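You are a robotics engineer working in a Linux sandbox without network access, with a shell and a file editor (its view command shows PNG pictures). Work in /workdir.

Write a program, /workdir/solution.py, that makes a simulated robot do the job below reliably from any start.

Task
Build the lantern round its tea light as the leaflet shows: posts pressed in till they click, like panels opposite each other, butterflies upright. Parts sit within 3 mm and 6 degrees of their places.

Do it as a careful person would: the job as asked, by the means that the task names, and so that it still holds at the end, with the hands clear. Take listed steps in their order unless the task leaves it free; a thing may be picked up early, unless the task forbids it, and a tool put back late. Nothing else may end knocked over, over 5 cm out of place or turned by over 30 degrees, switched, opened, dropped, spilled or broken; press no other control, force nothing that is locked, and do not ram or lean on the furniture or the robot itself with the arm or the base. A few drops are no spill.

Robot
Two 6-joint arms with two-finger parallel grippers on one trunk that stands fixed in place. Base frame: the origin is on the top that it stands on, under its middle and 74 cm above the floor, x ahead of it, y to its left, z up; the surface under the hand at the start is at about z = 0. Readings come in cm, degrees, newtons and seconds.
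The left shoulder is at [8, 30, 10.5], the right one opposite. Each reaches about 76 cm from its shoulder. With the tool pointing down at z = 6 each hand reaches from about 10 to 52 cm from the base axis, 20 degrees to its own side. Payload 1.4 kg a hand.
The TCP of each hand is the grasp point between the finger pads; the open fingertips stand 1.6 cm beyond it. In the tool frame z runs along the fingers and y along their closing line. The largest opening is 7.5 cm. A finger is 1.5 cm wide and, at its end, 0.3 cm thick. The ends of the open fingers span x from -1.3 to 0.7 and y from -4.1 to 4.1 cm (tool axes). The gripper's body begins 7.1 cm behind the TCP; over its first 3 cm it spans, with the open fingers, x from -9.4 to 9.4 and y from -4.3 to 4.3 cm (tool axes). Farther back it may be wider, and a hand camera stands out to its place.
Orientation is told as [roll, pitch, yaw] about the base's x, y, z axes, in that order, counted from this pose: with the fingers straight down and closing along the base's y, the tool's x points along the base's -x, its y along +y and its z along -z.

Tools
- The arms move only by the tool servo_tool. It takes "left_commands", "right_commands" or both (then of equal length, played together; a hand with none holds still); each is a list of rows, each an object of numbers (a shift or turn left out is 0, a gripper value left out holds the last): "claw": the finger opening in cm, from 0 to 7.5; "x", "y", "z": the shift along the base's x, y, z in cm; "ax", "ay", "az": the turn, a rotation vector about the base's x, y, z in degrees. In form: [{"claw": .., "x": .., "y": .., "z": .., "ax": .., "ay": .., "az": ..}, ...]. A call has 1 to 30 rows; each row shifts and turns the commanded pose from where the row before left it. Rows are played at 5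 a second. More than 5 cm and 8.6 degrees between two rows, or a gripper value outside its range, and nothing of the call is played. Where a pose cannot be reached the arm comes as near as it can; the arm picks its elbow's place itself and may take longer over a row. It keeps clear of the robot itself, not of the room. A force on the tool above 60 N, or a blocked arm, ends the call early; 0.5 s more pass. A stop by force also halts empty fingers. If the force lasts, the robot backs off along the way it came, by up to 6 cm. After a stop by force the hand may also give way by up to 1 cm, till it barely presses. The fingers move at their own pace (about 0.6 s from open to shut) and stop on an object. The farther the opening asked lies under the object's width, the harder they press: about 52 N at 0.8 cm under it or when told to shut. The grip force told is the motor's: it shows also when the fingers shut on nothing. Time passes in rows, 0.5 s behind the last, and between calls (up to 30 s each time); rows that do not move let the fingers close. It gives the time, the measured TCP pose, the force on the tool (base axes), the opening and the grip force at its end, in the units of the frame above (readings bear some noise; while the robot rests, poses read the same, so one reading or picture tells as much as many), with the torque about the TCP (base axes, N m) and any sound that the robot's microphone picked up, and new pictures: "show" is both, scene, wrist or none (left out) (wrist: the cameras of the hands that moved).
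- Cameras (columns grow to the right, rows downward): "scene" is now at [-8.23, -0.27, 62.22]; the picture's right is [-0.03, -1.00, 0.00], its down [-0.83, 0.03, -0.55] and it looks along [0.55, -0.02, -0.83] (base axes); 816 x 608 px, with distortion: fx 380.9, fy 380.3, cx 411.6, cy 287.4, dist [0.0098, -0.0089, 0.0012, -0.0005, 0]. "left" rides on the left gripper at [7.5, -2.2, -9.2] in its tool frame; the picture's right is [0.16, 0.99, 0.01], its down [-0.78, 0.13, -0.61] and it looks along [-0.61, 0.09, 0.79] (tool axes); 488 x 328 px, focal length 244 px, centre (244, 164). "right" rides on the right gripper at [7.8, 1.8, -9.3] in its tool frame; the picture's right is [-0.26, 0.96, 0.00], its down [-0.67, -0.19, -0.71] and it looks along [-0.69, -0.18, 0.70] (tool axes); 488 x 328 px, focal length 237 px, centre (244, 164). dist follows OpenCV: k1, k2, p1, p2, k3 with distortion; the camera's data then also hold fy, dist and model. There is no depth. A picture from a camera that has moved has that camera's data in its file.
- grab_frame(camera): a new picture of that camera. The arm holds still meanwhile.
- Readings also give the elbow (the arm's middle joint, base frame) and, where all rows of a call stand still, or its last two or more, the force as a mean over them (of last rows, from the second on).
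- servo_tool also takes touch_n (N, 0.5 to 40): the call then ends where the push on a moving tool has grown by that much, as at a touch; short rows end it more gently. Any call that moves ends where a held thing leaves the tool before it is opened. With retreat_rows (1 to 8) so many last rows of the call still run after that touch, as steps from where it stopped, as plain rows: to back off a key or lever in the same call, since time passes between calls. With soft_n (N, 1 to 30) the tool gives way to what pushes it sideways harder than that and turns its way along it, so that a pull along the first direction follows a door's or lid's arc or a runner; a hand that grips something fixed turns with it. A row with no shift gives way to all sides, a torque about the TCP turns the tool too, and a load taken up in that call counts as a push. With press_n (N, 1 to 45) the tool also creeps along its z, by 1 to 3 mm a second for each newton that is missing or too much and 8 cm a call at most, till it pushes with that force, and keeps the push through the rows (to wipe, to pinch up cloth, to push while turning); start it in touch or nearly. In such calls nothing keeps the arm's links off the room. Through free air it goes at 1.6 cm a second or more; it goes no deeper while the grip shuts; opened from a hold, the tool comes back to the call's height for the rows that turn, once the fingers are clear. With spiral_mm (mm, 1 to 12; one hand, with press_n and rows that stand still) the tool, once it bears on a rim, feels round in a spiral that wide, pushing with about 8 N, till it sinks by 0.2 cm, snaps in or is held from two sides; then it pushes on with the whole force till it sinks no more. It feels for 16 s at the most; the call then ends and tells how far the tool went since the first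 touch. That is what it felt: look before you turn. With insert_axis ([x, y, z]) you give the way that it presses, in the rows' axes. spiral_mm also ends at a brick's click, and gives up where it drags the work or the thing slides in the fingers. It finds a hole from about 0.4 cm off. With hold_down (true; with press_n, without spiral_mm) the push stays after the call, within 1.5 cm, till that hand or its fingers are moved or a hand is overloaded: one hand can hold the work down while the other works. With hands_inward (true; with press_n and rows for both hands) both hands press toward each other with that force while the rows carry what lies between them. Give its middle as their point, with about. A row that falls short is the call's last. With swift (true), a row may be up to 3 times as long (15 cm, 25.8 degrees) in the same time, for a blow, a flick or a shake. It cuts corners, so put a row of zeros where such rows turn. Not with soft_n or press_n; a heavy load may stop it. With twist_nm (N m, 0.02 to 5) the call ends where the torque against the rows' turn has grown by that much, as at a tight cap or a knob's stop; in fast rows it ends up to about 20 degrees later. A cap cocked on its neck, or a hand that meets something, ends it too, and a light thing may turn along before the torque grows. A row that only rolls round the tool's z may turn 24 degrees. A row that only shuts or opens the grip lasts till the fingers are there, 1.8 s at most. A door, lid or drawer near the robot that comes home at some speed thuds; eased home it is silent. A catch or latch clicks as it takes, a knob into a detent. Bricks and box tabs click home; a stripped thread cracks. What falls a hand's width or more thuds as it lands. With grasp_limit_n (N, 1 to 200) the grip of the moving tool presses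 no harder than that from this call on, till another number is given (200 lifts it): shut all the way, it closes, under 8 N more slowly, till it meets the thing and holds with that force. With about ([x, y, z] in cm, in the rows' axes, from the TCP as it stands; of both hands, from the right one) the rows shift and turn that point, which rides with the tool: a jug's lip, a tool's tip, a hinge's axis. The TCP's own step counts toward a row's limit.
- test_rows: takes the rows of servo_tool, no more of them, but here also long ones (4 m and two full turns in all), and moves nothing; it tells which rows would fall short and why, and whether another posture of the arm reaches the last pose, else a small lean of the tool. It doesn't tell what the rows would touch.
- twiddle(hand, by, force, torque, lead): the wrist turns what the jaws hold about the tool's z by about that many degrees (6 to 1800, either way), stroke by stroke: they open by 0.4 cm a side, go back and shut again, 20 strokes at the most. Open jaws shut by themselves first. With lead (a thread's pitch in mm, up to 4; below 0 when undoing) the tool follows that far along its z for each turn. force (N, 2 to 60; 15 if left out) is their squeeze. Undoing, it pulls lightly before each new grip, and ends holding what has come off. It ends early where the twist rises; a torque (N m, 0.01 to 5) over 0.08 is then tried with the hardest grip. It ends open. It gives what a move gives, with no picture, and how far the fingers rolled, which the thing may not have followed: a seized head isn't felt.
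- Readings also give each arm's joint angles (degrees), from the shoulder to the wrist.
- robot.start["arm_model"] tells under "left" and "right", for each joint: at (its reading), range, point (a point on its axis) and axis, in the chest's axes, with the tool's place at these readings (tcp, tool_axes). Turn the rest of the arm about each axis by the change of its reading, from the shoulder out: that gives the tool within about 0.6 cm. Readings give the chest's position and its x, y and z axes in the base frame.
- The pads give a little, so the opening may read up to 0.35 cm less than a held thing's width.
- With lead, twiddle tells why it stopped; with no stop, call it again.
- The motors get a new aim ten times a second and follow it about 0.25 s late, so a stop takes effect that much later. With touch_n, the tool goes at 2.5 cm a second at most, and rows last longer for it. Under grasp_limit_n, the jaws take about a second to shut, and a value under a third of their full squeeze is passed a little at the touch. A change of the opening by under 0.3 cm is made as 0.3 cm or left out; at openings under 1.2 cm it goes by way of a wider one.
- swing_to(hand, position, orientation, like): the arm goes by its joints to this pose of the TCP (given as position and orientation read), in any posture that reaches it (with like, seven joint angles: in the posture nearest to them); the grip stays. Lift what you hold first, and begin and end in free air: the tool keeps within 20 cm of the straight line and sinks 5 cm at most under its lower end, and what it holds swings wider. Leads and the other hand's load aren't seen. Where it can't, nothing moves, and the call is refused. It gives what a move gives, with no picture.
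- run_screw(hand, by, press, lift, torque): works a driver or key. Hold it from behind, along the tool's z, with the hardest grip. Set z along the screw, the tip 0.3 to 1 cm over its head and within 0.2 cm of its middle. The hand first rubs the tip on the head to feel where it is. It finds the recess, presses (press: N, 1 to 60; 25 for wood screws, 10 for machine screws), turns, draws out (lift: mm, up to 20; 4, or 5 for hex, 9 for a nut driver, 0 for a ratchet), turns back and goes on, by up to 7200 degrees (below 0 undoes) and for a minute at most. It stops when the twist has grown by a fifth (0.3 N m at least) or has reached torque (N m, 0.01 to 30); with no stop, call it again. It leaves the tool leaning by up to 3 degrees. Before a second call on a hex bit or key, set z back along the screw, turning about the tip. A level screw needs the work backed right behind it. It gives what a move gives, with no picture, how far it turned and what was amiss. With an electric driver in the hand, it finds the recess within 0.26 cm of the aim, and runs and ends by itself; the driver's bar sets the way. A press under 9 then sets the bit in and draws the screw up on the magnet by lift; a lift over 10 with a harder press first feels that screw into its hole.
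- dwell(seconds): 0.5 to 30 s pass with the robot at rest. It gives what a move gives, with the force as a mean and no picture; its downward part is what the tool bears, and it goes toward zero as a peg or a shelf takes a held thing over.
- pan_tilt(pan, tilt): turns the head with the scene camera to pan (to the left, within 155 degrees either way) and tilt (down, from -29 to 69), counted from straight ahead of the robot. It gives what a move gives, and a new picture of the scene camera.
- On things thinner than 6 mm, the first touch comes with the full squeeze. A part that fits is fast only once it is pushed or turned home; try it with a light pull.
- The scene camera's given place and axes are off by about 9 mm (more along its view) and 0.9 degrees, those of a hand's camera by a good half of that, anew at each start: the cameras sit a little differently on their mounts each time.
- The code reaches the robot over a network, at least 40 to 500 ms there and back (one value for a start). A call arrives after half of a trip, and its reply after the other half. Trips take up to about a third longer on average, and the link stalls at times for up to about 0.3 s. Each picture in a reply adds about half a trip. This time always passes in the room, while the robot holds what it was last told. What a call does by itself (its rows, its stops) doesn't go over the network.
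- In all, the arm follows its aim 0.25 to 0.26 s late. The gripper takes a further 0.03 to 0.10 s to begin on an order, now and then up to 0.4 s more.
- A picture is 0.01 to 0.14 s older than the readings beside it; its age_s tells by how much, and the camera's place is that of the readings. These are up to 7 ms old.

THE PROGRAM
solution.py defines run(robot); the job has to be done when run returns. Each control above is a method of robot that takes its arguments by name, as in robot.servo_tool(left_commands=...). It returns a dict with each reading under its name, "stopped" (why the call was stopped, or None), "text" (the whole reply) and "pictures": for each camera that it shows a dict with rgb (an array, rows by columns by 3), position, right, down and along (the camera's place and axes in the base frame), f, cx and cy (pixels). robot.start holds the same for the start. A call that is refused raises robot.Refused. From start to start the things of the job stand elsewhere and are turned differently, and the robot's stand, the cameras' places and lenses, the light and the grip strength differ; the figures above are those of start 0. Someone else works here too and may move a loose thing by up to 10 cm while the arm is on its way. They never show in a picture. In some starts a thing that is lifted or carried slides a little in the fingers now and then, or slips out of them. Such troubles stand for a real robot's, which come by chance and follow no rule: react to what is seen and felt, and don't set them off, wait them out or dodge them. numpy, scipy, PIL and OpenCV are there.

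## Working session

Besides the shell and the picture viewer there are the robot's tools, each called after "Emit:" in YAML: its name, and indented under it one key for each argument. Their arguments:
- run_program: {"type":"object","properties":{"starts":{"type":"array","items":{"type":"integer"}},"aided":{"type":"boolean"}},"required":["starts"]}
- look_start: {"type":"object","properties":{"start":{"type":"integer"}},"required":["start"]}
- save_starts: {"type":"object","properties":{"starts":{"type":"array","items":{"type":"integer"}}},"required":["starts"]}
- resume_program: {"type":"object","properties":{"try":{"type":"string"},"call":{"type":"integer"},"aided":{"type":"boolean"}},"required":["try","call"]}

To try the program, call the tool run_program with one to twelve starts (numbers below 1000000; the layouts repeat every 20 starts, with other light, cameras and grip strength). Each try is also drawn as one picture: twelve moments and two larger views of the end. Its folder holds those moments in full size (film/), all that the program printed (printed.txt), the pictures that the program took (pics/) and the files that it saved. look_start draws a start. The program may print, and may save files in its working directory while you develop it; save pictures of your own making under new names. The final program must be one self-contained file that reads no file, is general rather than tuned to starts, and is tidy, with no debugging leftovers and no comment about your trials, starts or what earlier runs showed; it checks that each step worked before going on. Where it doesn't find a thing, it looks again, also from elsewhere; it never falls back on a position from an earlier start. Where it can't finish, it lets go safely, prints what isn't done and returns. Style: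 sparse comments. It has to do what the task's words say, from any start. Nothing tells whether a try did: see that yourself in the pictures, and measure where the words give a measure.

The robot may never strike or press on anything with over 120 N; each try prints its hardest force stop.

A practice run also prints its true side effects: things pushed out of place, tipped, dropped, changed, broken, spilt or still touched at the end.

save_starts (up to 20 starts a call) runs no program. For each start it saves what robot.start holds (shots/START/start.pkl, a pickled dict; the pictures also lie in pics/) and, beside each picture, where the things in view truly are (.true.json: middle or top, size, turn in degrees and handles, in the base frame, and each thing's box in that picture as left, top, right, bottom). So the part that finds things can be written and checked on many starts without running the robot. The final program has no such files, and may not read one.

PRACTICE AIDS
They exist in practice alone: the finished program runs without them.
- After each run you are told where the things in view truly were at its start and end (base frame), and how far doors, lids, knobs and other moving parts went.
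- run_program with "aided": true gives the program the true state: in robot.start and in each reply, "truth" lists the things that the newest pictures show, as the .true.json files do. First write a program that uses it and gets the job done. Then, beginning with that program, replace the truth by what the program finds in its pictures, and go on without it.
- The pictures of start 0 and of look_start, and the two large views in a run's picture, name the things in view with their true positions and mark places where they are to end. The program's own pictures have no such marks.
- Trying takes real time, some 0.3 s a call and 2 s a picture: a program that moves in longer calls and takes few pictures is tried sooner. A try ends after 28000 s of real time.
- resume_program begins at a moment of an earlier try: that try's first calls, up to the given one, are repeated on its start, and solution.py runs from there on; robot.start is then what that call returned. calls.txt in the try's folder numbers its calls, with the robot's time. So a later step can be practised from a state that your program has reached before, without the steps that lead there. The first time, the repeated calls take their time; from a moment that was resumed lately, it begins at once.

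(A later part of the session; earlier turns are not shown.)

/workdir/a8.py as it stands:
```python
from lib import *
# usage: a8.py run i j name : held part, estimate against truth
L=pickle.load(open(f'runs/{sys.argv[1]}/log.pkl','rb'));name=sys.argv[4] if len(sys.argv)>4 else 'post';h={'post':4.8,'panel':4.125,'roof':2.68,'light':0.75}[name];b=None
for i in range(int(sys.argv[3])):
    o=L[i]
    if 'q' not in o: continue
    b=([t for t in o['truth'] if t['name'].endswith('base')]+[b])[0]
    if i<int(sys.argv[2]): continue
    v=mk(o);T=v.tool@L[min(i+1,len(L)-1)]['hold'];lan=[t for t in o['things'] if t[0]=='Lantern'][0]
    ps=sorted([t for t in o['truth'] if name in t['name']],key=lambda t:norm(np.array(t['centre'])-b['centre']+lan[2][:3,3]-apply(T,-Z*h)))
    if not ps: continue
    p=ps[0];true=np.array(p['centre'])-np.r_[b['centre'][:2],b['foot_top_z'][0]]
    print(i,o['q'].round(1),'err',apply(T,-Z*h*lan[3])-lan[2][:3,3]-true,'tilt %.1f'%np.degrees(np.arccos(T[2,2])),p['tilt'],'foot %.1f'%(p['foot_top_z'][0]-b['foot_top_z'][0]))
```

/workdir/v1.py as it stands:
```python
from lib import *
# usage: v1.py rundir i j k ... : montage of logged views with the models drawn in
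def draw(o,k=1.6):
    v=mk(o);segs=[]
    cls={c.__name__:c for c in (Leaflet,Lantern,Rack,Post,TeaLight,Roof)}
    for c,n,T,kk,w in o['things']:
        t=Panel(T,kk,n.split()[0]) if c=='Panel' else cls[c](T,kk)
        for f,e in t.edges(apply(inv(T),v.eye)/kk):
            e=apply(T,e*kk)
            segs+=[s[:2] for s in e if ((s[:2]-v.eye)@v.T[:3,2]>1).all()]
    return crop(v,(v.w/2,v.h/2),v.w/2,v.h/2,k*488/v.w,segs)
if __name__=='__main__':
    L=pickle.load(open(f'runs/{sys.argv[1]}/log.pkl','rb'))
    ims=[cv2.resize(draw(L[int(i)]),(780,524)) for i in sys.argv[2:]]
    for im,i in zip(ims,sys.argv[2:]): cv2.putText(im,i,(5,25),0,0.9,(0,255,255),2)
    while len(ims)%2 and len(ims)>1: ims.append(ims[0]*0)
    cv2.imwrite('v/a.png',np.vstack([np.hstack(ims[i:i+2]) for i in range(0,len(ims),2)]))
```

Emit:
run_program:
  starts: [0,2,4,5,8,13,16,1]
  aided: true

```text
start 0: the program ran to its end; ended at 852 s after 524 calls; force stops 0; side effects: none; picture: runs/017_start0/film.png
truly, at the start (base frame, cm): square lantern base middle [24.5, -2.5, 0.9], turned -96.0 degrees; teal butterfly panel middle [23.9, 19.4, 5.1], turned -92.0 degrees; purple flower panel middle [27.9, 19.3, 5.1], turned -92.0 degrees; teal butterfly panel middle [32.1, 19.2, 5.1], turned -92.0 degrees; purple flower panel middle [36.1, 19.0, 5.1], turned -92.0 degrees; white wax tea light middle [24.7, -16.5, 1.8], turned 24.0 degrees; lantern roof middle [31.1, -28.0, 3.7], turned -120.0 degrees; grooved post middle [23.6, 12.6, 5.1], turned 153.0 degrees; grooved post middle [27.6, 12.4, 5.1], turned 121.0 degrees; grooved post middle [31.6, 12.3, 5.1], turned -52.0 degrees; grooved post middle [35.7, 12.2, 5.1], turned -61.0 degrees; roof board middle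 [28.1, -21.5, 0.5], turned -102.0 degrees; panel rack middle [29.8, 16.9, 1.1], turned -92.0 degrees; lantern leaflet middle [57.0, -8.5, 13.1], turned -94.0 degrees; pink napkin middle [27.9, -54.4, 1.5], its own corners [[23.9, -57.2, 0.0], [19.1, -50.8, 0.0], [25.0, -43.2, 0.0], [38.3, -63.8, 0.0]], 32% lying open
truly, at the end (base frame, cm): square lantern base middle [24.5, -2.7, 0.9], turned -94.0 degrees; teal butterfly panel middle [24.3, -6.3, 5.5], turned -4.0 degrees; purple flower panel middle [28.2, -2.9, 5.5], turned -94.0 degrees; teal butterfly panel middle [24.8, 0.9, 5.5], turned -4.0 degrees; purple flower panel middle [20.9, -2.4, 5.5], turned -94.0 degrees; white wax tea light middle [24.5, -2.6, 2.1], turned -45.0 degrees; lantern roof middle [24.5, -2.7, 12.0], turned -4.0 degrees; grooved post middle [27.9, -6.6, 5.2], turned 86.0 degrees; grooved post middle [28.4, 0.7, 5.2], turned 176.0 degrees; grooved post middle [21.2, 1.2, 5.2], turned -93.0 degrees; grooved post middle [20.7, -6.0, 5.2], turned 176.0 degrees; pink napkin middle [27.9, -54.4, 1.5], its own corners [[23.9, -57.2, 0.0], [19.1, -50.8, 0.0], [25.0, -43.2, 0.0], [38.3, -63.8, 0.0]], 32% lying open; roof board middle [28.1, -21.5, 0.5], turned -102.0 degrees; panel rack middle [29.8, 16.9, 1.1], turned -92.0 degrees
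The lantern is built.

start 2: the program ran to its end; ended at 2015 s after 1235 calls; force stops 0; side effects: none; picture: runs/017_start2/film.png
truly, at the start (base frame, cm): square lantern base middle [28.0, -1.0, 0.9], turned 39.0 degrees; teal butterfly panel middle [27.4, 18.2, 5.0], turned -91.0 degrees; purple flower panel middle [23.3, 18.3, 5.0], turned -91.0 degrees; teal butterfly panel middle [31.2, 18.1, 5.0], turned -91.0 degrees; purple flower panel middle [35.1, 18.0, 5.0], turned -91.0 degrees; white wax tea light middle [25.4, -19.1, 1.7], turned 39.0 degrees; lantern roof middle [37.3, -16.7, 3.3], turned 100.0 degrees; grooved post middle [23.1, 11.5, 5.0], turned -94.0 degrees; grooved post middle [27.1, 11.4, 5.0], turned -59.0 degrees; grooved post middle [31.0, 11.3, 5.0], turned -107.0 degrees; grooved post middle [35.0, 11.2, 5.0], turned -66.0 degrees; roof board middle [29.5, -22.5, 0.4], turned -87.0 degrees; panel rack middle [29.1, 15.9, 1.0], turned -91.0 degrees; lantern leaflet middle [52.9, 6.1, 12.6], turned -88.0 degrees; pink napkin middle [33.1, -55.3, 1.5], its own corners [[29.3, -58.4, 0.0], [24.0, -52.4, 0.0], [29.2, -44.3, 0.0], [44.2, -63.8, 0.0]], 32% lying open
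truly, at the end (base frame, cm): square lantern base middle [27.9, -1.0, 0.9], turned 40.0 degrees; teal butterfly panel middle [25.2, -3.3, 5.4], turned -50.0 degrees; purple flower panel middle [30.2, -3.7, 5.4], turned -140.0 degrees; teal butterfly panel middle [30.7, 1.2, 5.4], turned -50.0 degrees; purple flower panel middle [25.7, 1.7, 5.4], turned -140.0 degrees; lantern roof middle [28.0, -1.0, 11.7], turned 130.0 degrees; grooved post middle [33.0, -1.5, 5.1], turned -140.0 degrees; grooved post middle [27.5, -6.1, 5.1], turned 40.0 degrees; grooved post middle [22.9, -0.6, 5.1], turned -140.0 degrees; grooved post middle [28.4, 4.0, 5.1], turned -140.0 degrees; pink napkin middle [33.1, -55.3, 1.5], its own corners [[29.3, -58.4, 0.0], [24.0, -52.4, 0.0], [29.2, -44.3, 0.0], [44.2, -63.8, 0.0]], 32% lying open; roof board middle [29.5, -22.5, 0.4], turned -87.0 degrees; panel rack middle [29.2, 15.9, 1.0], turned -91.0 degrees
The lantern is built.

start 4: the program ran to its end; ended at 961 s after 592 calls; force stops 0; side effects: none; picture: runs/017_start4/film.png
truly, at the start (base frame, cm): square lantern base middle [25.4, 0.4, 0.1], turned 99.0 degrees; teal butterfly panel middle [28.0, 20.4, 4.3], turned -113.0 degrees; purple flower panel middle [31.7, 18.9, 4.3], turned -113.0 degrees; teal butterfly panel middle [35.4, 17.3, 4.3], turned -113.0 degrees; purple flower panel middle [39.1, 15.8, 4.3], turned -113.0 degrees; white wax tea light middle [21.9, -18.1, 1.0], turned 58.0 degrees; lantern roof middle [33.6, -14.8, 2.6], turned 121.0 degrees; grooved post middle [25.1, 14.1, 4.3], turned 115.0 degrees; grooved post middle [28.9, 12.6, 4.3], turned 72.0 degrees; grooved post middle [32.6, 11.0, 4.3], turned -178.0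 degrees; grooved post middle [36.3, 9.5, 4.3], turned -19.0 degrees; panel rack middle [32.5, 16.0, 0.3], turned -113.0 degrees; roof board middle [26.7, -20.3, -0.3], turned -91.0 degrees; lantern leaflet middle [55.0, -4.3, 12.1], turned -104.0 degrees; pink napkin middle [22.0, -53.2, 0.7], its own corners [[17.8, -55.5, -0.8], [13.7, -48.6, -0.8], [20.4, -41.7, -0.8], [31.4, -63.7, -0.8]], 32% lying open
truly, at the end (base frame, cm): square lantern base middle [25.4, 0.3, 0.1], turned 100.0 degrees; teal butterfly panel middle [26.1, -3.3, 4.7], turned -170.0 degrees; purple flower panel middle [29.0, 1.0, 4.7], turned -80.0 degrees; teal butterfly panel middle [24.8, 3.9, 4.7], turned -170.0 degrees; purple flower panel middle [21.8, -0.3, 4.7], turned -80.0 degrees; lantern roof middle [25.4, 0.4, 11.2], turned 100.0 degrees; grooved post middle [22.5, -3.9, 4.4], turned 100.0 degrees; grooved post middle [29.6, -2.6, 4.4], turned 11.0 degrees; grooved post middle [21.2, 3.3, 4.4], turned 100.0 degrees; grooved post middle [28.4, 4.5, 4.4], turned -80.0 degrees; pink napkin middle [22.0, -53.2, 0.7], its own corners [[17.8, -55.5, -0.8], [13.7, -48.6, -0.8], [20.4, -41.7, -0.8], [31.4, -63.7, -0.8]], 32% lying open; roof board middle [26.7, -20.3, -0.3], turned -91.0 degrees; panel rack middle [32.4, 16.1, 0.3], turned -112.0 degrees
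The lantern is built.

start 5: the program ran to its end; ended at 970 s after 601 calls; force stops 0; side effects: none; picture: runs/017_start5/film.png
truly, at the start (base frame, cm): square lantern base middle [20.5, -12.8, 0.3], turned 77.0 degrees; teal butterfly panel middle [22.1, 12.8, 4.4], turned -99.0 degrees; purple flower panel middle [25.9, 12.2, 4.4], turned -99.0 degrees; teal butterfly panel middle [29.6, 11.6, 4.4], turned -99.0 degrees; purple flower panel middle [33.4, 11.0, 4.4], turned -99.0 degrees; white wax tea light middle [14.5, -29.9, 1.3], turned -19.0 degrees; lantern roof middle [26.3, -34.0, 3.2], turned 91.0 degrees; grooved post middle [21.1, 6.2, 4.4], turned 178.0 degrees; grooved post middle [24.9, 5.6, 4.4], turned -12.0 degrees; grooved post middle [28.7, 5.0, 4.4], turned -161.0 degrees; grooved post middle [32.6, 4.4, 4.4], turned -116.0 degrees; roof board middle [22.1, -29.5, 0.0], turned -97.0 degrees; lantern leaflet middle [51.9, -9.6, 12.6], turned -95.0 degrees; panel rack middle [27.5, 9.7, 0.5], turned -99.0 degrees; pink napkin middle [20.7, -61.1, 1.0], its own corners [[16.5, -63.6, -0.5], [12.2, -56.8, -0.5], [18.7, -49.7, -0.5], [30.3, -71.3, -0.5]], 32% lying open
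truly, at the end (base frame, cm): square lantern base middle [20.6, -12.8, 0.3], turned 77.0 degrees; purple flower panel middle [17.2, -11.9, 4.8], turned -104.0 degrees; lantern roof middle [20.6, -12.7, 11.1], turned 167.0 degrees; grooved post middle [16.4, -15.4, 4.5], turned 167.0 degrees; grooved post middle [18.0, -8.5, 4.5], turned -103.0 degrees; roof board middle [22.1, -29.5, 0.0], turned -97.0 degrees; pink napkin middle [20.7, -61.1, 1.0], its own corners [[16.5, -63.6, -0.5], [12.2, -56.8, -0.5], [18.7, -49.7, -0.5], [30.3, -71.3, -0.5]], 32% lying open; panel rack middle [27.5, 9.7, 0.5], turned -99.0 degrees; lantern leaflet middle [51.9, -9.6, 12.6], turned -95.0 degrees
The lantern is built.

start 8: the program ran to its end; ended at 1396 s after 790 calls; force stops 0; side effects: none; picture: runs/017_start8/film.png
truly, at the start (base frame, cm): square lantern base middle [17.4, -9.8, 0.8], turned -177.0 degrees; teal butterfly panel middle [17.0, 13.6, 5.1], turned -103.0 degrees; purple flower panel middle [24.9, 11.7, 5.1], turned -103.0 degrees; teal butterfly panel middle [21.0, 12.6, 5.1], turned -103.0 degrees; purple flower panel middle [28.9, 10.7, 5.1], turned -103.0 degrees; white wax tea light middle [15.3, -32.4, 1.7], turned 102.0 degrees; lantern roof middle [31.1, -30.9, 3.4], turned -90.0 degrees; grooved post middle [15.2, 6.8, 5.1], turned 131.0 degrees; grooved post middle [19.2, 5.9, 5.1], turned 25.0 degrees; grooved post middle [23.1, 4.9, 5.1], turned 97.0 degrees; grooved post middle [27.1, 4.0, 5.1], turned -160.0 degrees; roof board middle [22.0, -27.7, 0.4], turned -92.0 degrees; panel rack middle [22.2, 9.9, 0.9], turned -103.0 degrees; lantern leaflet middle [44.4, 0.3, 12.7], turned -90.0 degrees; pink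 napkin middle [23.3, -61.3, 1.4], its own corners [[19.5, -64.3, -0.1], [14.3, -58.2, -0.1], [19.8, -50.2, -0.1], [34.2, -70.2, -0.1]], 32% lying open
truly, at the end (base frame, cm): square lantern base middle [17.5, -9.8, 0.8], turned -176.0 degrees; teal butterfly panel middle [21.1, -9.6, 5.4], turned -86.0 degrees; purple flower panel middle [17.2, -6.2, 5.4], turned -176.0 degrees; teal butterfly panel middle [13.8, -10.0, 5.4], turned -86.0 degrees; purple flower panel middle [17.7, -13.5, 5.4], turned -176.0 degrees; white wax tea light middle [17.5, -9.8, 2.0], turned -99.0 degrees; lantern roof middle [17.5, -9.9, 12.0], turned 3.0 degrees; grooved post middle [21.4, -13.3, 5.1], turned 4.0 degrees; grooved post middle [13.6, -6.4, 5.1], turned 3.0 degrees; grooved post middle [20.9, -5.9, 5.1], turned -177.0 degrees; grooved post middle [14.0, -13.7, 5.1], turned -86.0 degrees; pink napkin middle [23.3, -61.3, 1.4], its own corners [[19.5, -64.3, -0.1], [14.3, -58.2, -0.1], [19.8, -50.2, -0.1], [34.2, -70.2, -0.1]], 32% lying open; roof board middle [22.0, -27.7, 0.4], turned -92.0 degrees; panel rack middle [22.2, 10.0, 0.9], turned -104.0 degrees
The lantern is built.

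start 13: the program ran to its end; ended at 144 s after 75 calls; force stops 0; side effects: none; picture: runs/017_start13/film.png
truly, at the start (base frame, cm): square lantern base middle [27.4, -2.8, 0.6], turned -76.0 degrees; teal butterfly panel middle [21.0, 21.3, 4.7], turned -67.0 degrees; purple flower panel middle [24.6, 22.9, 4.7], turned -67.0 degrees; teal butterfly panel middle [28.3, 24.4, 4.7], turned -67.0 degrees; purple flower panel middle [31.7, 25.8, 4.7], turned -67.0 degrees; white wax tea light middle [33.3, -20.4, 1.5], turned -48.0 degrees; lantern roof middle [43.1, -14.7, 3.4], turned 4.0 degrees; grooved post middle [23.6, 15.1, 4.7], turned -42.0 degrees; grooved post middle [27.2, 16.6, 4.7], turned 46.0 degrees; grooved post middle [30.8, 18.1, 4.7], turned -136.0 degrees; grooved post middle [34.5, 19.6, 4.7], turned 55.0 degrees; roof board middle [36.9, -16.8, 0.2], turned -78.0 degrees; panel rack middle [27.3, 21.5, 0.7], turned -67.0 degrees; pink napkin middle [44.9, -47.8, 1.2], its own corners [[41.8, -51.6, -0.3], [35.4, -46.7, -0.3], [39.0, -37.8, -0.3], [57.4, -54.1, -0.3]], 32% lying open; lantern leaflet middle [58.9, 0.4, 12.3], turned -77.0 degrees
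truly, at the end (base frame, cm): square lantern base middle [27.4, -2.8, 0.6], turned -76.0 degrees; teal butterfly panel middle [21.0, 21.3, 4.7], turned -67.0 degrees; purple flower panel middle [24.6, 22.9, 4.7], turned -67.0 degrees; teal butterfly panel middle [28.3, 24.4, 4.7], turned -67.0 degrees; purple flower panel middle [31.7, 25.8, 4.7], turned -67.0 degrees; white wax tea light middle [27.3, -2.9, 1.8], turned -71.0 degrees; lantern roof middle [43.1, -14.7, 3.4], turned 4.0 degrees; grooved post middle [23.6, 15.1, 4.7], turned -42.0 degrees; grooved post middle [27.2, 16.6, 4.7], turned 46.0 degrees; grooved post middle [30.8, 18.1, 4.7], turned -136.0 degrees; grooved post middle [34.5, 19.6, 4.7], turned 55.0 degrees; pink napkin middle [44.9, -47.8, 1.2], its own corners [[41.8, -51.6, -0.3], [35.4, -46.7, -0.3], [39.0, -37.8, -0.3], [57.4, -54.1, -0.3]], 32% lying open; panel rack middle [27.3, 21.5, 0.7], turned -67.0 degrees; roof board middle [36.9, -16.8, 0.2], turned -78.0 degrees
Stopped: no arm can bring the tea light to its place. Not built in: tea light, post, post, post, post, teal panel, teal panel, purple panel, purple panel, roof.

start 16: the program ran to its end; ended at 879 s after 482 calls; force stops 0; side effects: none; picture: runs/017_start16/film.png
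truly, at the start (base frame, cm): square lantern base middle [31.3, -6.5, 0.2], turned 41.0 degrees; teal butterfly panel middle [26.7, 16.9, 4.4], turned -88.0 degrees; purple flower panel middle [30.4, 17.1, 4.4], turned -88.0 degrees; teal butterfly panel middle [34.6, 17.2, 4.4], turned -88.0 degrees; purple flower panel middle [38.4, 17.4, 4.4], turned -88.0 degrees; white wax tea light middle [25.6, -20.9, 1.1], turned 43.0 degrees; lantern roof middle [33.0, -25.8, 3.0], turned 83.0 degrees; grooved post middle [26.7, 10.1, 4.4], turned -86.0 degrees; grooved post middle [30.7, 10.2, 4.4], turned 41.0 degrees; grooved post middle [34.7, 10.4, 4.4], turned 76.0 degrees; grooved post middle [38.7, 10.6, 4.4], turned -72.0 degrees; roof board middle [29.6, -24.2, -0.2], turned -102.0 degrees; lantern leaflet middle [52.5, -14.4, 12.2], turned -97.0 degrees; panel rack middle [32.5, 14.9, 0.4], turned -88.0 degrees; pink napkin middle [29.3, -55.0, 0.8], its own corners [[25.3, -57.8, -0.7], [20.5, -51.4, -0.7], [26.4, -43.8, -0.7], [39.8, -64.4, -0.7]], 32% lying open
truly, at the end (base frame, cm): square lantern base middle [31.3, -6.5, 0.2], turned 41.0 degrees; teal butterfly panel middle [28.9, -3.8, 4.8], turned -139.0 degrees; purple flower panel middle [28.6, -8.9, 4.8], turned -49.0 degrees; teal butterfly panel middle [33.6, -9.2, 4.8], turned -138.0 degrees; purple flower panel middle [34.0, -4.1, 4.8], turned -48.0 degrees; lantern roof middle [31.3, -6.5, 11.2], turned 132.0 degrees; grooved post middle [36.4, -6.8, 4.5], turned -138.0 degrees; grooved post middle [31.0, -11.6, 4.5], turned 41.0 degrees; grooved post middle [26.2, -6.2, 4.5], turned 42.0 degrees; grooved post middle [31.6, -1.4, 4.5], turned -139.0 degrees; pink napkin middle [29.3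, -55.0, 0.8], its own corners [[25.3, -57.8, -0.7], [20.5, -51.4, -0.7], [26.4, -43.8, -0.7], [39.8, -64.4, -0.7]], 32% lying open; roof board middle [29.6, -24.2, -0.2], turned -102.0 degrees; panel rack middle [32.5, 14.9, 0.4], turned -88.0 degrees; lantern leaflet middle [52.5, -14.4, 12.2], turned -97.0 degrees
The lantern is built.

start 1: the program ran to its end; ended at 1114 s after 664 calls; force stops 0; side effects: none; picture: runs/017_start1/film.png
truly, at the start (base frame, cm): square lantern base middle [20.6, -10.6, 0.5], turned -15.0 degrees; teal butterfly panel middle [11.7, 13.4, 4.7], turned -78.0 degrees; purple flower panel middle [15.7, 14.2, 4.7], turned -78.0 degrees; teal butterfly panel middle [19.6, 15.0, 4.7], turned -78.0 degrees; purple flower panel middle [23.5, 15.8, 4.7], turned -78.0 degrees; white wax tea light middle [22.8, -21.6, 1.3], turned 20.0 degrees; lantern roof middle [33.3, -29.6, 3.2], turned -41.0 degrees; grooved post middle [12.9, 6.6, 4.7], turned -64.0 degrees; grooved post middle [16.8, 7.4, 4.7], turned 140.0 degrees; grooved post middle [20.8, 8.3, 4.7], turned -144.0 degrees; grooved post middle [24.7, 9.1, 4.7], turned 130.0 degrees; roof board middle [27.5, -26.1, 0.1], turned -85.0 degrees; lantern leaflet middle [47.2, -4.5, 11.9], turned -72.0 degrees; panel rack middle [17.9, 12.3, 0.7], turned -78.0 degrees; pink napkin middle [37.7, -57.1, 1.1], its own corners [[34.7, -61.0, -0.4], [28.2, -56.2, -0.4], [31.6, -47.2, -0.4], [50.4, -63.1, -0.4]], 32% lying open
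truly, at the end (base frame, cm): square lantern base middle [20.6, -10.6, 0.5], turned -15.0 degrees; teal butterfly panel middle [24.1, -11.5, 5.1], turned -105.0 degrees; purple flower panel middle [19.6, -14.0, 5.1], turned 165.0 degrees; teal butterfly panel middle [17.1, -9.6, 5.1], turned -105.0 degrees; purple flower panel middle [21.6, -7.1, 5.1], turned -15.0 degrees; lantern roof middle [20.7, -10.6, 11.6], turned 75.0 degrees; grooved post middle [18.0, -6.1, 4.8], turned -105.0 degrees; grooved post middle [16.1, -13.1, 4.8], turned 164.0 degrees; grooved post middle [25.0, -8.0, 4.8], turned -106.0 degrees; grooved post middle [23.1, -15.0, 4.8], turned 165.0 degrees; pink napkin middle [37.7, -57.1, 1.1], its own corners [[34.7, -61.0, -0.4], [28.2, -56.2, -0.4], [31.6, -47.2, -0.4], [50.4, -63.1, -0.4]], 32% lying open; roof board middle [27.5, -26.1, 0.1], turned -85.0 degrees; panel rack middle [17.8, 12.3, 0.7], turned -78.0 degrees
The lantern is built.
```

```bash
cd /workdir && cat > s1.py <<'E'
import sys,glob,re
# per-step summary of a batch
for d in sorted(glob.glob(f'runs/{sys.argv[1]}_*')):
    o=[];t0=0;dips=0;v=0;pl='';sl=[]
    for l in open(d+'/out.txt'):
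        if l.startswith('view'): v=l.split()[1]
        if l.startswith('DIP'): dips+=1
        if l.startswith('PLAN'): pl=('L' if 'left' in l else 'R')+str(round(float(l.split()[-1])))
        if l.startswith('slide') and abs(float(l.split()[1]))>0.27: sl.append(l.split()[1])
        if l.startswith('gauge'):
            g=[float(x) for x in re.findall(r'-?\d+\.?\d*',l)]
            if g[0]>=0.6 and (max(map(abs,g[2:5]))>0.3 or abs(g[6])>3): sl.append(f'g{v}:{g[2]:.1f},{g[4]:.1f},{g[6]:.0f}')
        if l.startswith('DONE'):
            t=float(l.split()[-1]);o.append(f"{l.split()[1][:4]}@{v} {pl} {t-t0:.0f}s/{dips}"+(' '+' '.join(sl[:4]) if sl else ''));t0=t;dips=0;sl=[]
        if l.startswith(('TROUBLE','STOP','Trace')): o.append(f'!!{v}:'+l.strip()[:70])
    print(d[5:],' | '.join(o))
E
python3 s1.py 017; grep -v '^play\|^track' runs/017_start13/out.txt | awk '/PLAN/{p=1} p' | cut -c1-120 | head -40
```

```text
017_start0 tea@18 R3 84s/1 | post@34 L22 147s/2 | post@44 L15 62s/2 | post@52 L15 59s/1 | post@61 L15 48s/1 -0.89 | teal@75 L16 177s/2 | teal@85 L22 74s/1 | purp@94 L16 91s/1 | purp@102 L16 53s/1 g98:-0.0,-0.5,-1 | roof@114 R10 50s/1
017_start1 tea@17 R3 81s/1 | post@28 R15 87s/2 | post@37 R15 59s/1 | !!44:STOP t: 273.2 | !!44:STOP t: 278.5 | post@46 R15 57s/1 | post@70 R15 191s/6 | teal@91 L22 164s/2 | teal@100 R16 76s/1 | purp@115 L22 168s/2 | purp@127 R16 135s/2 | !!133:STOP t: 1057.7 | !!133:TROUBLE the right arm was stopped on its way | roof@145 R10 87s/1
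017_start13 !!20:TROUBLE the tea light is not in its place | !!21:TROUBLE no arm can bring the tea light to its place | !!22:TROUBLE no arm can bring the tea light to its place | !!23:TROUBLE no arm can bring the tea light to its place | !!24:TROUBLE no arm can bring the tea light to its place | !!25:TROUBLE no arm can bring the tea light to its place | !!26:TROUBLE no arm can bring the tea light to its place
017_start16 tea@16 R3 77s/1 | post@24 R15 61s/1 | post@32 R30 59s/1 | post@46 L15 106s/2 | post@55 L15 61s/1 | teal@66 R36 161s/1 | teal@75 R29 80s/1 | purp@87 L22 131s/1 | purp@96 L22 77s/1 | roof@107 R10 58s/1
017_start2 tea@17 R3 87s/1 g13:-0.1,0.0,4 | post@29 L15 102s/1 | post@37 L15 58s/1 | post@46 L15 64s/1 | post@55 L15 64s/1 | teal@64 L16 81s/1 | teal@73 L16 71s/1 | !!144:TROUBLE the purple panel does not go in | purp@211 L22 1304s/26 g77:-0.3,0.2,-4 g130:-0.1,-0.7,-2 | !!213:TROUBLE a pose is out of the right arm's reach | !!215:TROUBLE a pose is out of the right arm's reach | purp@224 R22 123s/1 g221:0.1,-0.5,-1 | roof@236 R18 53s/1
017_start4 tea@17 R3 78s/1 | post@30 L15 91s/1 | post@41 L15 76s/2 | post@51 L15 82s/2 | post@62 L15 78s/2 | teal@76 L22 154s/3 | teal@88 L22 112s/2 | purp@100 L16 107s/1 | purp@110 L16 110s/1 | roof@120 R18 66s/1
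017_start5 tea@21 R-16 99s/2 g14:0.0,0.1,-3 | post@34 R15 132s/2 | post@47 R15 85s/3 | post@57 R22 64s/2 | post@73 R15 112s/2 | teal@88 R22 139s/3 | teal@100 R22 81s/1 | purp@116 R16 118s/2 g109:-0.1,0.1,-4 | purp@124 R22 72s/1 | roof@134 R10 61s/1
017_start8 !!10:TROUBLE the tea light is no longer where it was | tea@19 R3 103s/1 | post@30 R15 81s/2 | post@41 R15 65s/1 | post@55 R15 106s/3 | post@84 R15 236s/5 -1.3 -0.61 0.47 -0.51 | teal@98 L22 150s/1 g92:-0.1,-0.3,-2 | teal@107 L16 69s/1 | purp@144 R22 411s/9 | purp@152 R16 84s/1 | roof@166 R10 82s/1
PLAN tea light 2.17 right [-0.08  0.    0.72] 3.0
view 10 right True 40.5
spot tea light 0.71 0.86 59 [ 0.05 -0.   -0.    0.    0.    0.  ]
view 11 right True 43.4
at [ 0.01  0.04  0.04  0.06  0.08 -0.19]
view 12 right True 52.9
gauge 0.88 52 [ 0.06 -0.    0.01  0.08 -0.62  0.  ]
view 13 right True 57.5
gauge 0.8 48 [-0.03 -0.03 -0.02 -0.14  2.01 -0.  ]
view 14 right True 67.8
gauge 0.87 52 [-0.    0.03  0.07  0.18 -2.    0.  ]
view 15 right True 73.2
gauge 0.87 53 [-0.   -0.   -0.    0.01 -0.23  0.  ]
HOVER True [-0.35 -0.23  2.59 -1.69 -5.39 17.72]
view 16 right True 76.2
gauge 0.95 55 [ 0.04  0.01  0.02  0.03  3.88 -0.  ]
DIP tea light 0 [-1.07 -0.82 -3.24 -8.97 37.79 17.49] [ 0.7  1.2 -0.3]
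lower -0.35 0.04 [2.8 2.6 2.4]
view 17 right True 84.0
SEATED tea light None 0.86 59 [ 0.16 -0.11 -0.34  0.    0.    0.29]
view 18 right True 88.4
SEATED tea light 0 0.7 32 [-0.03  0.05 -0.29 -0.    0.    0.04]
view 19 right True 92.6
SEATED tea light 50 0.93 42 [-0.08  0.09 -0.37 -0.   -0.    0.11]
view 20 right True 98.5
SEATED tea light -50 0.73 32 [ 0.03 -0.13 -0.31 -0.    0.   -0.1 ]
TROUBLE the tea light is not in its place
view 21 right True 103.9
spot tea light 0.36 0.88 44 [ 0.04  0.05 -0.51 -0.    0.    0.  ]
TROUBLE no arm can bring the tea light to its place
view 22 right True 110.0
spot tea light 0.41 0.86 43 [ 0.06  0.04 -0.15  0.   -0.   -0.  ]
TROUBLE no arm can bring the tea light to its place
view 23 right True 116.1
spot tea light 0.42 0.88 44 [ 0.03  0.02 -0.07 -0.   -0.   -0.  ]
TROUBLE no arm can bring the tea light to its place
view 24 right True 122.2
spot tea light 0.42 0.88 46 [-0.02  0.01  0.04  0.   -0.   -0.  ]
TROUBLE no arm can bring the tea light to its place
view 25 right True 128.2
```

```bash
cd /workdir && python3 - <<'E'
import json,glob
o=[]
for s in range(0,40):
    try: T=json.load(open(f'shots/{s}/pics/000_scene.true.json'))['things']
    except: continue
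    g=lambda n:[t for t in T if t['name'].endswith(n)][0]
    try: o.append(f"{s}:{g('base')['size'][0]},{g('light')['size'][0]},{g('light')['size'][2]},{g('board')['size'][2]},{g('light')['foot_top_z'][0]-g('base')['foot_top_z'][0]:.1f},{g('light')['tilt']}")
    except: pass
print(' '.join(o))
E
python3 a8.py 017_start13 10 18 light; for s in 0 1 2 4 5 8 16; do grep 'SEATED tea' runs/017_start$s/out.txt | grep -v teal; done; python3 v1.py 017_start13 11 16 17 19
```

```text
0:9.9,3.6,1.5,1.1,1.0,0 1:9.9,3.6,1.5,1.1,1.1,0 2:9.8,3.6,1.5,1.0,1.1,0 3:10.0,3.7,1.5,1.0,1.0,0 4:10.0,3.6,1.5,1.1,1.1,0 5:9.6,3.5,1.4,1.2,1.2,0 6:9.6,3.5,1.4,1.0,1.1,0 7:9.7,3.5,1.5,1.0,1.0,0 8:10.1,3.7,1.5,1.2,1.2,0 9:10.4,3.8,1.6,1.2,1.2,0 10:9.6,3.5,1.4,1.0,1.1,0 11:10.1,3.7,1.5,1.1,1.1,0 12:10.1,3.7,1.5,1.2,1.1,0 13:9.7,3.6,1.5,1.1,1.1,0 14:10.0,3.6,1.5,1.2,1.2,0 15:9.9,3.6,1.5,1.1,1.0,0 16:9.9,3.6,1.5,1.1,1.1,0 17:10.3,3.8,1.5,1.1,1.0,0 19:9.7,3.6,1.5,1.1,1.1,0 20:9.9,3.6,1.5,1.1,1.0,0 21:9.9,3.6,1.5,1.1,1.1,0 22:9.8,3.6,1.5,1.0,1.1,0 23:10.0,3.7,1.5,1.0,1.0,0 24:10.0,3.6,1.5,1.1,1.1,0 25:9.6,3.5,1.4,1.2,1.2,0 26:9.6,3.5,1.4,1.0,1.1,0 27:9.7,3.5,1.5,1.0,1.0,0 28:10.1,3.7,1.5,1.2,1.2,0 29:10.4,3.8,1.6,1.2,1.2,0 30:9.6,3.5,1.4,1.0,1.1,0 31:10.1,3.7,1.5,1.1,1.1,0 32:10.1,3.7,1.5,1.2,1.1,0 33:9.7,3.6,1.5,1.1,1.1,0 34:10.0,3.6,1.5,1.2,1.2,0 35:9.9,3.6,1.5,1.1,1.0,0 36:9.9,3.6,1.5,1.1,1.1,0 37:10.3,3.8,1.5,1.1,1.0,0 39:9.7,3.6,1.5,1.1,1.1,0
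10 [ 17.3  15.6 104.8  60.4  88.7   3.8] err [-0.35 -0.2   3.88] tilt 177.0 0 foot 1.1
11 [ 17.2  17.2 107.3  56.2  88.8   3.7] err [-0.08 -0.11 -0.21] tilt 0.1 0 foot 1.1
12 [50.   0.3 85.8 82.8 88.   4. ] err [ 0.1   0.16 -0.16] tilt 12.5 12 foot 18.4
13 [44.8 23.6 92.4 66.2 90.4 54.2] err [ 0.11 -0.04 -0.2 ] tilt 2.0 1 foot 3.7
14 [45.8 23.7 95.5 62.1 92.6 55.1] err [ 0.07 -0.05 -0.14] tilt 2.3 2 foot 2.2
15 [45.  24.8 94.1 63.2 90.7 52.8] err [ 0.15 -0.02 -0.15] tilt 0.6 0 foot 2.2
16 [44.9 25.8 94.2 62.9 90.8 52.7] err [ 0.14  0.04 -0.13] tilt 3.9 5 foot 1.5
17 [45.8 22.3 95.4 62.7 92.9 55.4] err [0.08 0.01 1.54] tilt 0.5 0 foot 1.4
SEATED tea light None 0.8 72 [-0.18 -0.04  0.15  0.   -0.   -0.4 ]
SEATED tea light None 0.91 72 [-0.09 -0.08  0.19 -0.   -0.    0.09]
SEATED tea light None 0.72 52 [-0.11 -0.1   0.22 -0.   -0.   -0.59]
SEATED tea light None 0.92 67 [-0.21  0.01  0.17  0.   -0.   -1.07]
SEATED tea light None 0.82 68 [-0.09 -0.01 -0.02  0.    0.    0.01]
SEATED tea light None 0.85 68 [ 0.09  0.1  -0.13  0.    0.    0.05]
SEATED tea light None 0.91 71 [-0.09 -0.08  0.14 -0.   -0.   -0.1 ]
```

View /workdir/v/a.png

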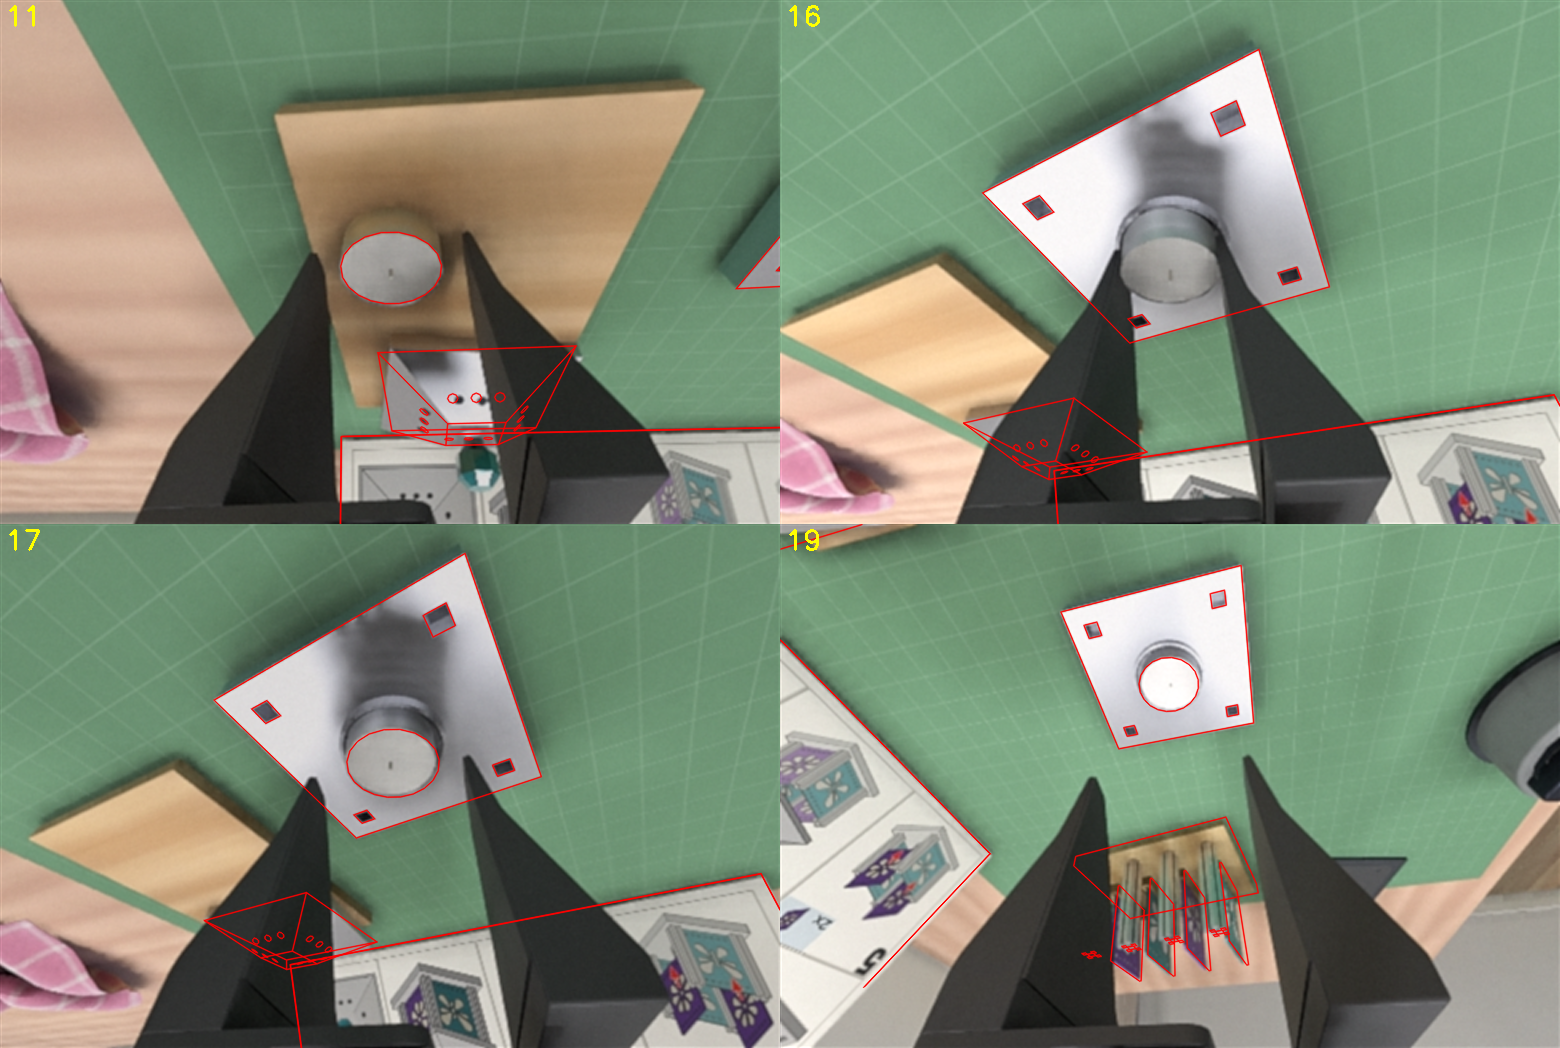

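```bash
cd /workdir && awk '/^view 74 /{p=1} /^view 104 /{p=0} p' runs/017_start2/out.txt | grep -v '^play\|^track' | cut -c1-110 | awk '/^view/{printf "%s ",$2;next} {print}'; python3 a8.py 017_start2 75 92 panel | cut -c1-3,42-
```

```text
74 spot purple panel 0.58 0.96 74 [-0.25  0.03 -0.    0.    0.17  0.94]
PLAN purple panel 6.26 left [-0.42  0.   -4.03] 22.0
75 spot purple panel 0.26 0.93 96 [ 0.01  0.07 -0.   -0.01 -0.4   0.29]
76 at [-0.02 -0.02  0.07 -0.24 -0.5   0.25]
77 gauge 0.89 66 [-0.27 -0.01  0.22  0.05 -3.85 -0.14]
78 gauge 0.68 51 [-0.08 -0.01 -0.05  0.14 -0.98 -0.09]
79 gauge 0.69 51 [ 0.06 -0.01  0.    0.11  0.67 -0.16]
80 gauge 0.64 47 [ 0.15  0.01  0.08 -0.22  1.83 -0.05]
81 gauge 0.63 45 [-0.14  0.   -0.12  0.34 -1.79  0.17]
82 gauge 0.64 47 [ 0.01 -0.02  0.04 -0.13  0.01 -0.19]
HOVER True [-0.38 -0.76  3.4  -1.82 -0.84 -1.32]
83 gauge 0.71 49 [-0.1   0.   -0.01 -0.05 -1.15  0.29]
DIP purple panel 0 [  0.33  -0.83  -1.89 -11.36 -12.25   1.89] [ 0.3 -0.9  3.5]
84 gauge 0.66 49 [ 0.11 -0.01  0.    0.03  1.31 -0.35]
85 gauge 0.62 46 [-0.02  0.03  0.01  0.01 -0.19  0.31]
86 gauge 0.62 45 [ 0.12 -0.01  0.05 -0.2   1.53 -0.19]
87 gauge 0.58 43 [-0.09  0.01 -0.02  0.17 -1.15  0.2 ]
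HOVER False [-0.07  0.09  2.91 -0.86 -1.25 -1.41]
88 gauge 0.9 66 [-0.05  0.02  0.01 -0.13 -0.56  0.14]
89 gauge 0.69 51 [-0.13 -0.02 -0.1   0.26 -1.65 -0.02]
90 gauge 0.68 50 [ 0.05 -0.01  0.03  0.14  0.51 -0.21]
91 gauge 0.66 49 [ 0.02  0.    0.01 -0.05  0.27 -0.01]
92 gauge 0.67 49 [ 0.03 -0.    0.01 -0.11  0.36 -0.01]
93 gauge 0.66 48 [ 0.09  0.03  0.04 -0.1   1.2   0.24]
94 gauge 0.6 44 [-0.04 -0.02 -0.03  0.08 -0.6  -0.12]
HOVER True [ 0.78 -0.17  2.36 -1.32 -5.19 -1.94]
95 gauge 0.82 49 [-0.13  0.01 -0.16 -0.19 -1.57  0.27]
DIP purple panel 1 [  2.57  -0.24 -12.06 -25.53 -22.33   2.66] [ 0.2 -0.6  0.2]
lower 5.98 6.1 [ 3.3 -3.7  1.5]
lower 4.66 5.42 [ 2.5 -0.1  8.9]
96 gauge 0.65 48 [ 0.06 -0.02  0.12  0.28  0.56 -0.37]
97 gauge 0.61 45 [-0.02  0.01 -0.01  0.02 -0.28  0.23]
HOVER True [-0.23  0.07  3.06 -2.22  1.45  1.04]
98 gauge 0.62 43 [ 0.11  0.01  0.11 -0.22  1.42 -0.03]
DIP purple panel 2 [ -1.02  -0.2   -1.14 -13.7   15.65   0.62] [-2.3  0.   1.4]
99 gauge 0.91 67 [-0.09  0.01 -0.12  0.01 -1.5  -0.02]
100 gauge 0.71 52 [ 0.09 -0.01  0.09 -0.17  1.54 -0.01]
101 gauge 0.66 48 [-0.11  0.01 -0.1   0.41 -1.33  0.12]
102 gauge 0.63 46 [ 0.13  0.    0.09 -0.24  1.59 -0.15]
103 gauge 0.64 47 [-0.07  0.01 -0.04  0.11 -0.85  0.16]
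75 err [-0.24 -0.09  4.41] tilt 6.3 0 foot 1.1
76 err [-0.17  0.09  0.16] tilt 0.1 0 foot 1.1
77 0.05 -0.01  0.13] tilt 3.8 0 foot 17.6
78 err [-0.    0.04  0.04] tilt 0.9 4 foot 11.4
79 err [-0.1   0.09  0.09] tilt 0.8 5 foot 9.7
80 err [-0.05  0.    0.21] tilt 2.0 4 foot 9.9
81 err [-0.07  0.    0.09] tilt 1.7 3 foot 9.8
82 err [-0.07  0.02  0.08] tilt 0.2 4 foot 9.9
83 err [-0.01  0.1   0.05] tilt 1.7 5 foot 9.4
84 err [-0.09  0.02  0.13] tilt 1.2 5 foot 9.7
85 err [-0.07  0.01  0.12] tilt 0.4 4 foot 9.9
86 err [-0.01  0.01  0.1 ] tilt 1.3 4 foot 9.8
87 err [-0.05  0.06  0.13] tilt 0.2 3 foot 9.9
88 0.2   0.06  0.14] tilt 0.7 3 foot 17.7
89 err [0.04 0.1  0.04] tilt 1.7 3 foot 11.3
90 err [-0.1   0.06  0.09] tilt 0.4 5 foot 9.8
91 err [-0.06  0.05  0.1 ] tilt 0.7 5 foot 9.8
```

```bash
cd /workdir && grep -A22 '^STOP' runs/017_start1/out.txt | grep -v '^left\|^chest\|^head \|moment\|elbow\|gripper_f\|^play\|^track' | cut -c1-260 | head -50
```

```text
STOP t: 273.2
right_position: [16.24, -14.55, 7.37]
right_orientation: [5.0, -9.7, 76.1]
right_force: [-0.8, 0.0, 29.7]
right_opening: 1.27
right_joint angles: [54.1, -16.0, 0.0, 129.1, 59.8, 81.7, -21.9]
right hand out of reach, approached as far as the arm can: row 2 (row 2: the arm would meet the robot's body; short by 0.3 cm and 1.0 degrees)
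right joints allow a turn about the tool's z of: [0.0, -100.0]
push 42 [-0.8  0.  29.7] [ 15.63 -13.06   7.83] []
STOP t: 278.5
right_position: [14.41, -17.0, 4.29]
right_orientation: [8.4, -1.2, 75.9]
right_force: [0.5, 0.2, 1.6]
right_opening: 2.76
right_joint angles: [54.2, -12.0, 0.0, 134.4, 59.6, 81.7, -21.9]
right hand out of reach, approached as far as the arm can: row 1 (row 1: the arm would meet the robot's body; short by 3.2 cm and 8.0 degrees)
right joints allow a turn about the tool's z of: [0.0, -100.0]
view 45 right True 279.3
--
STOP t: 1057.7
right_position: [25.58, -22.02, 16.95]
right_orientation: [4.2, -5.9, 63.7]
right_force: [0.9, -0.2, 0.4]
right_opening: 0.0
right_joint angles: [24.2, -6.7, 0.0, 100.0, 84.8, 83.0, -39.6]
right joints allow a turn about the tool's z of: [170.0, -80.0]
stopped in row 5 (right hand): the held thing left the tool; the commanded pose is now the measured one
TROUBLE the right arm was stopped on its way
```

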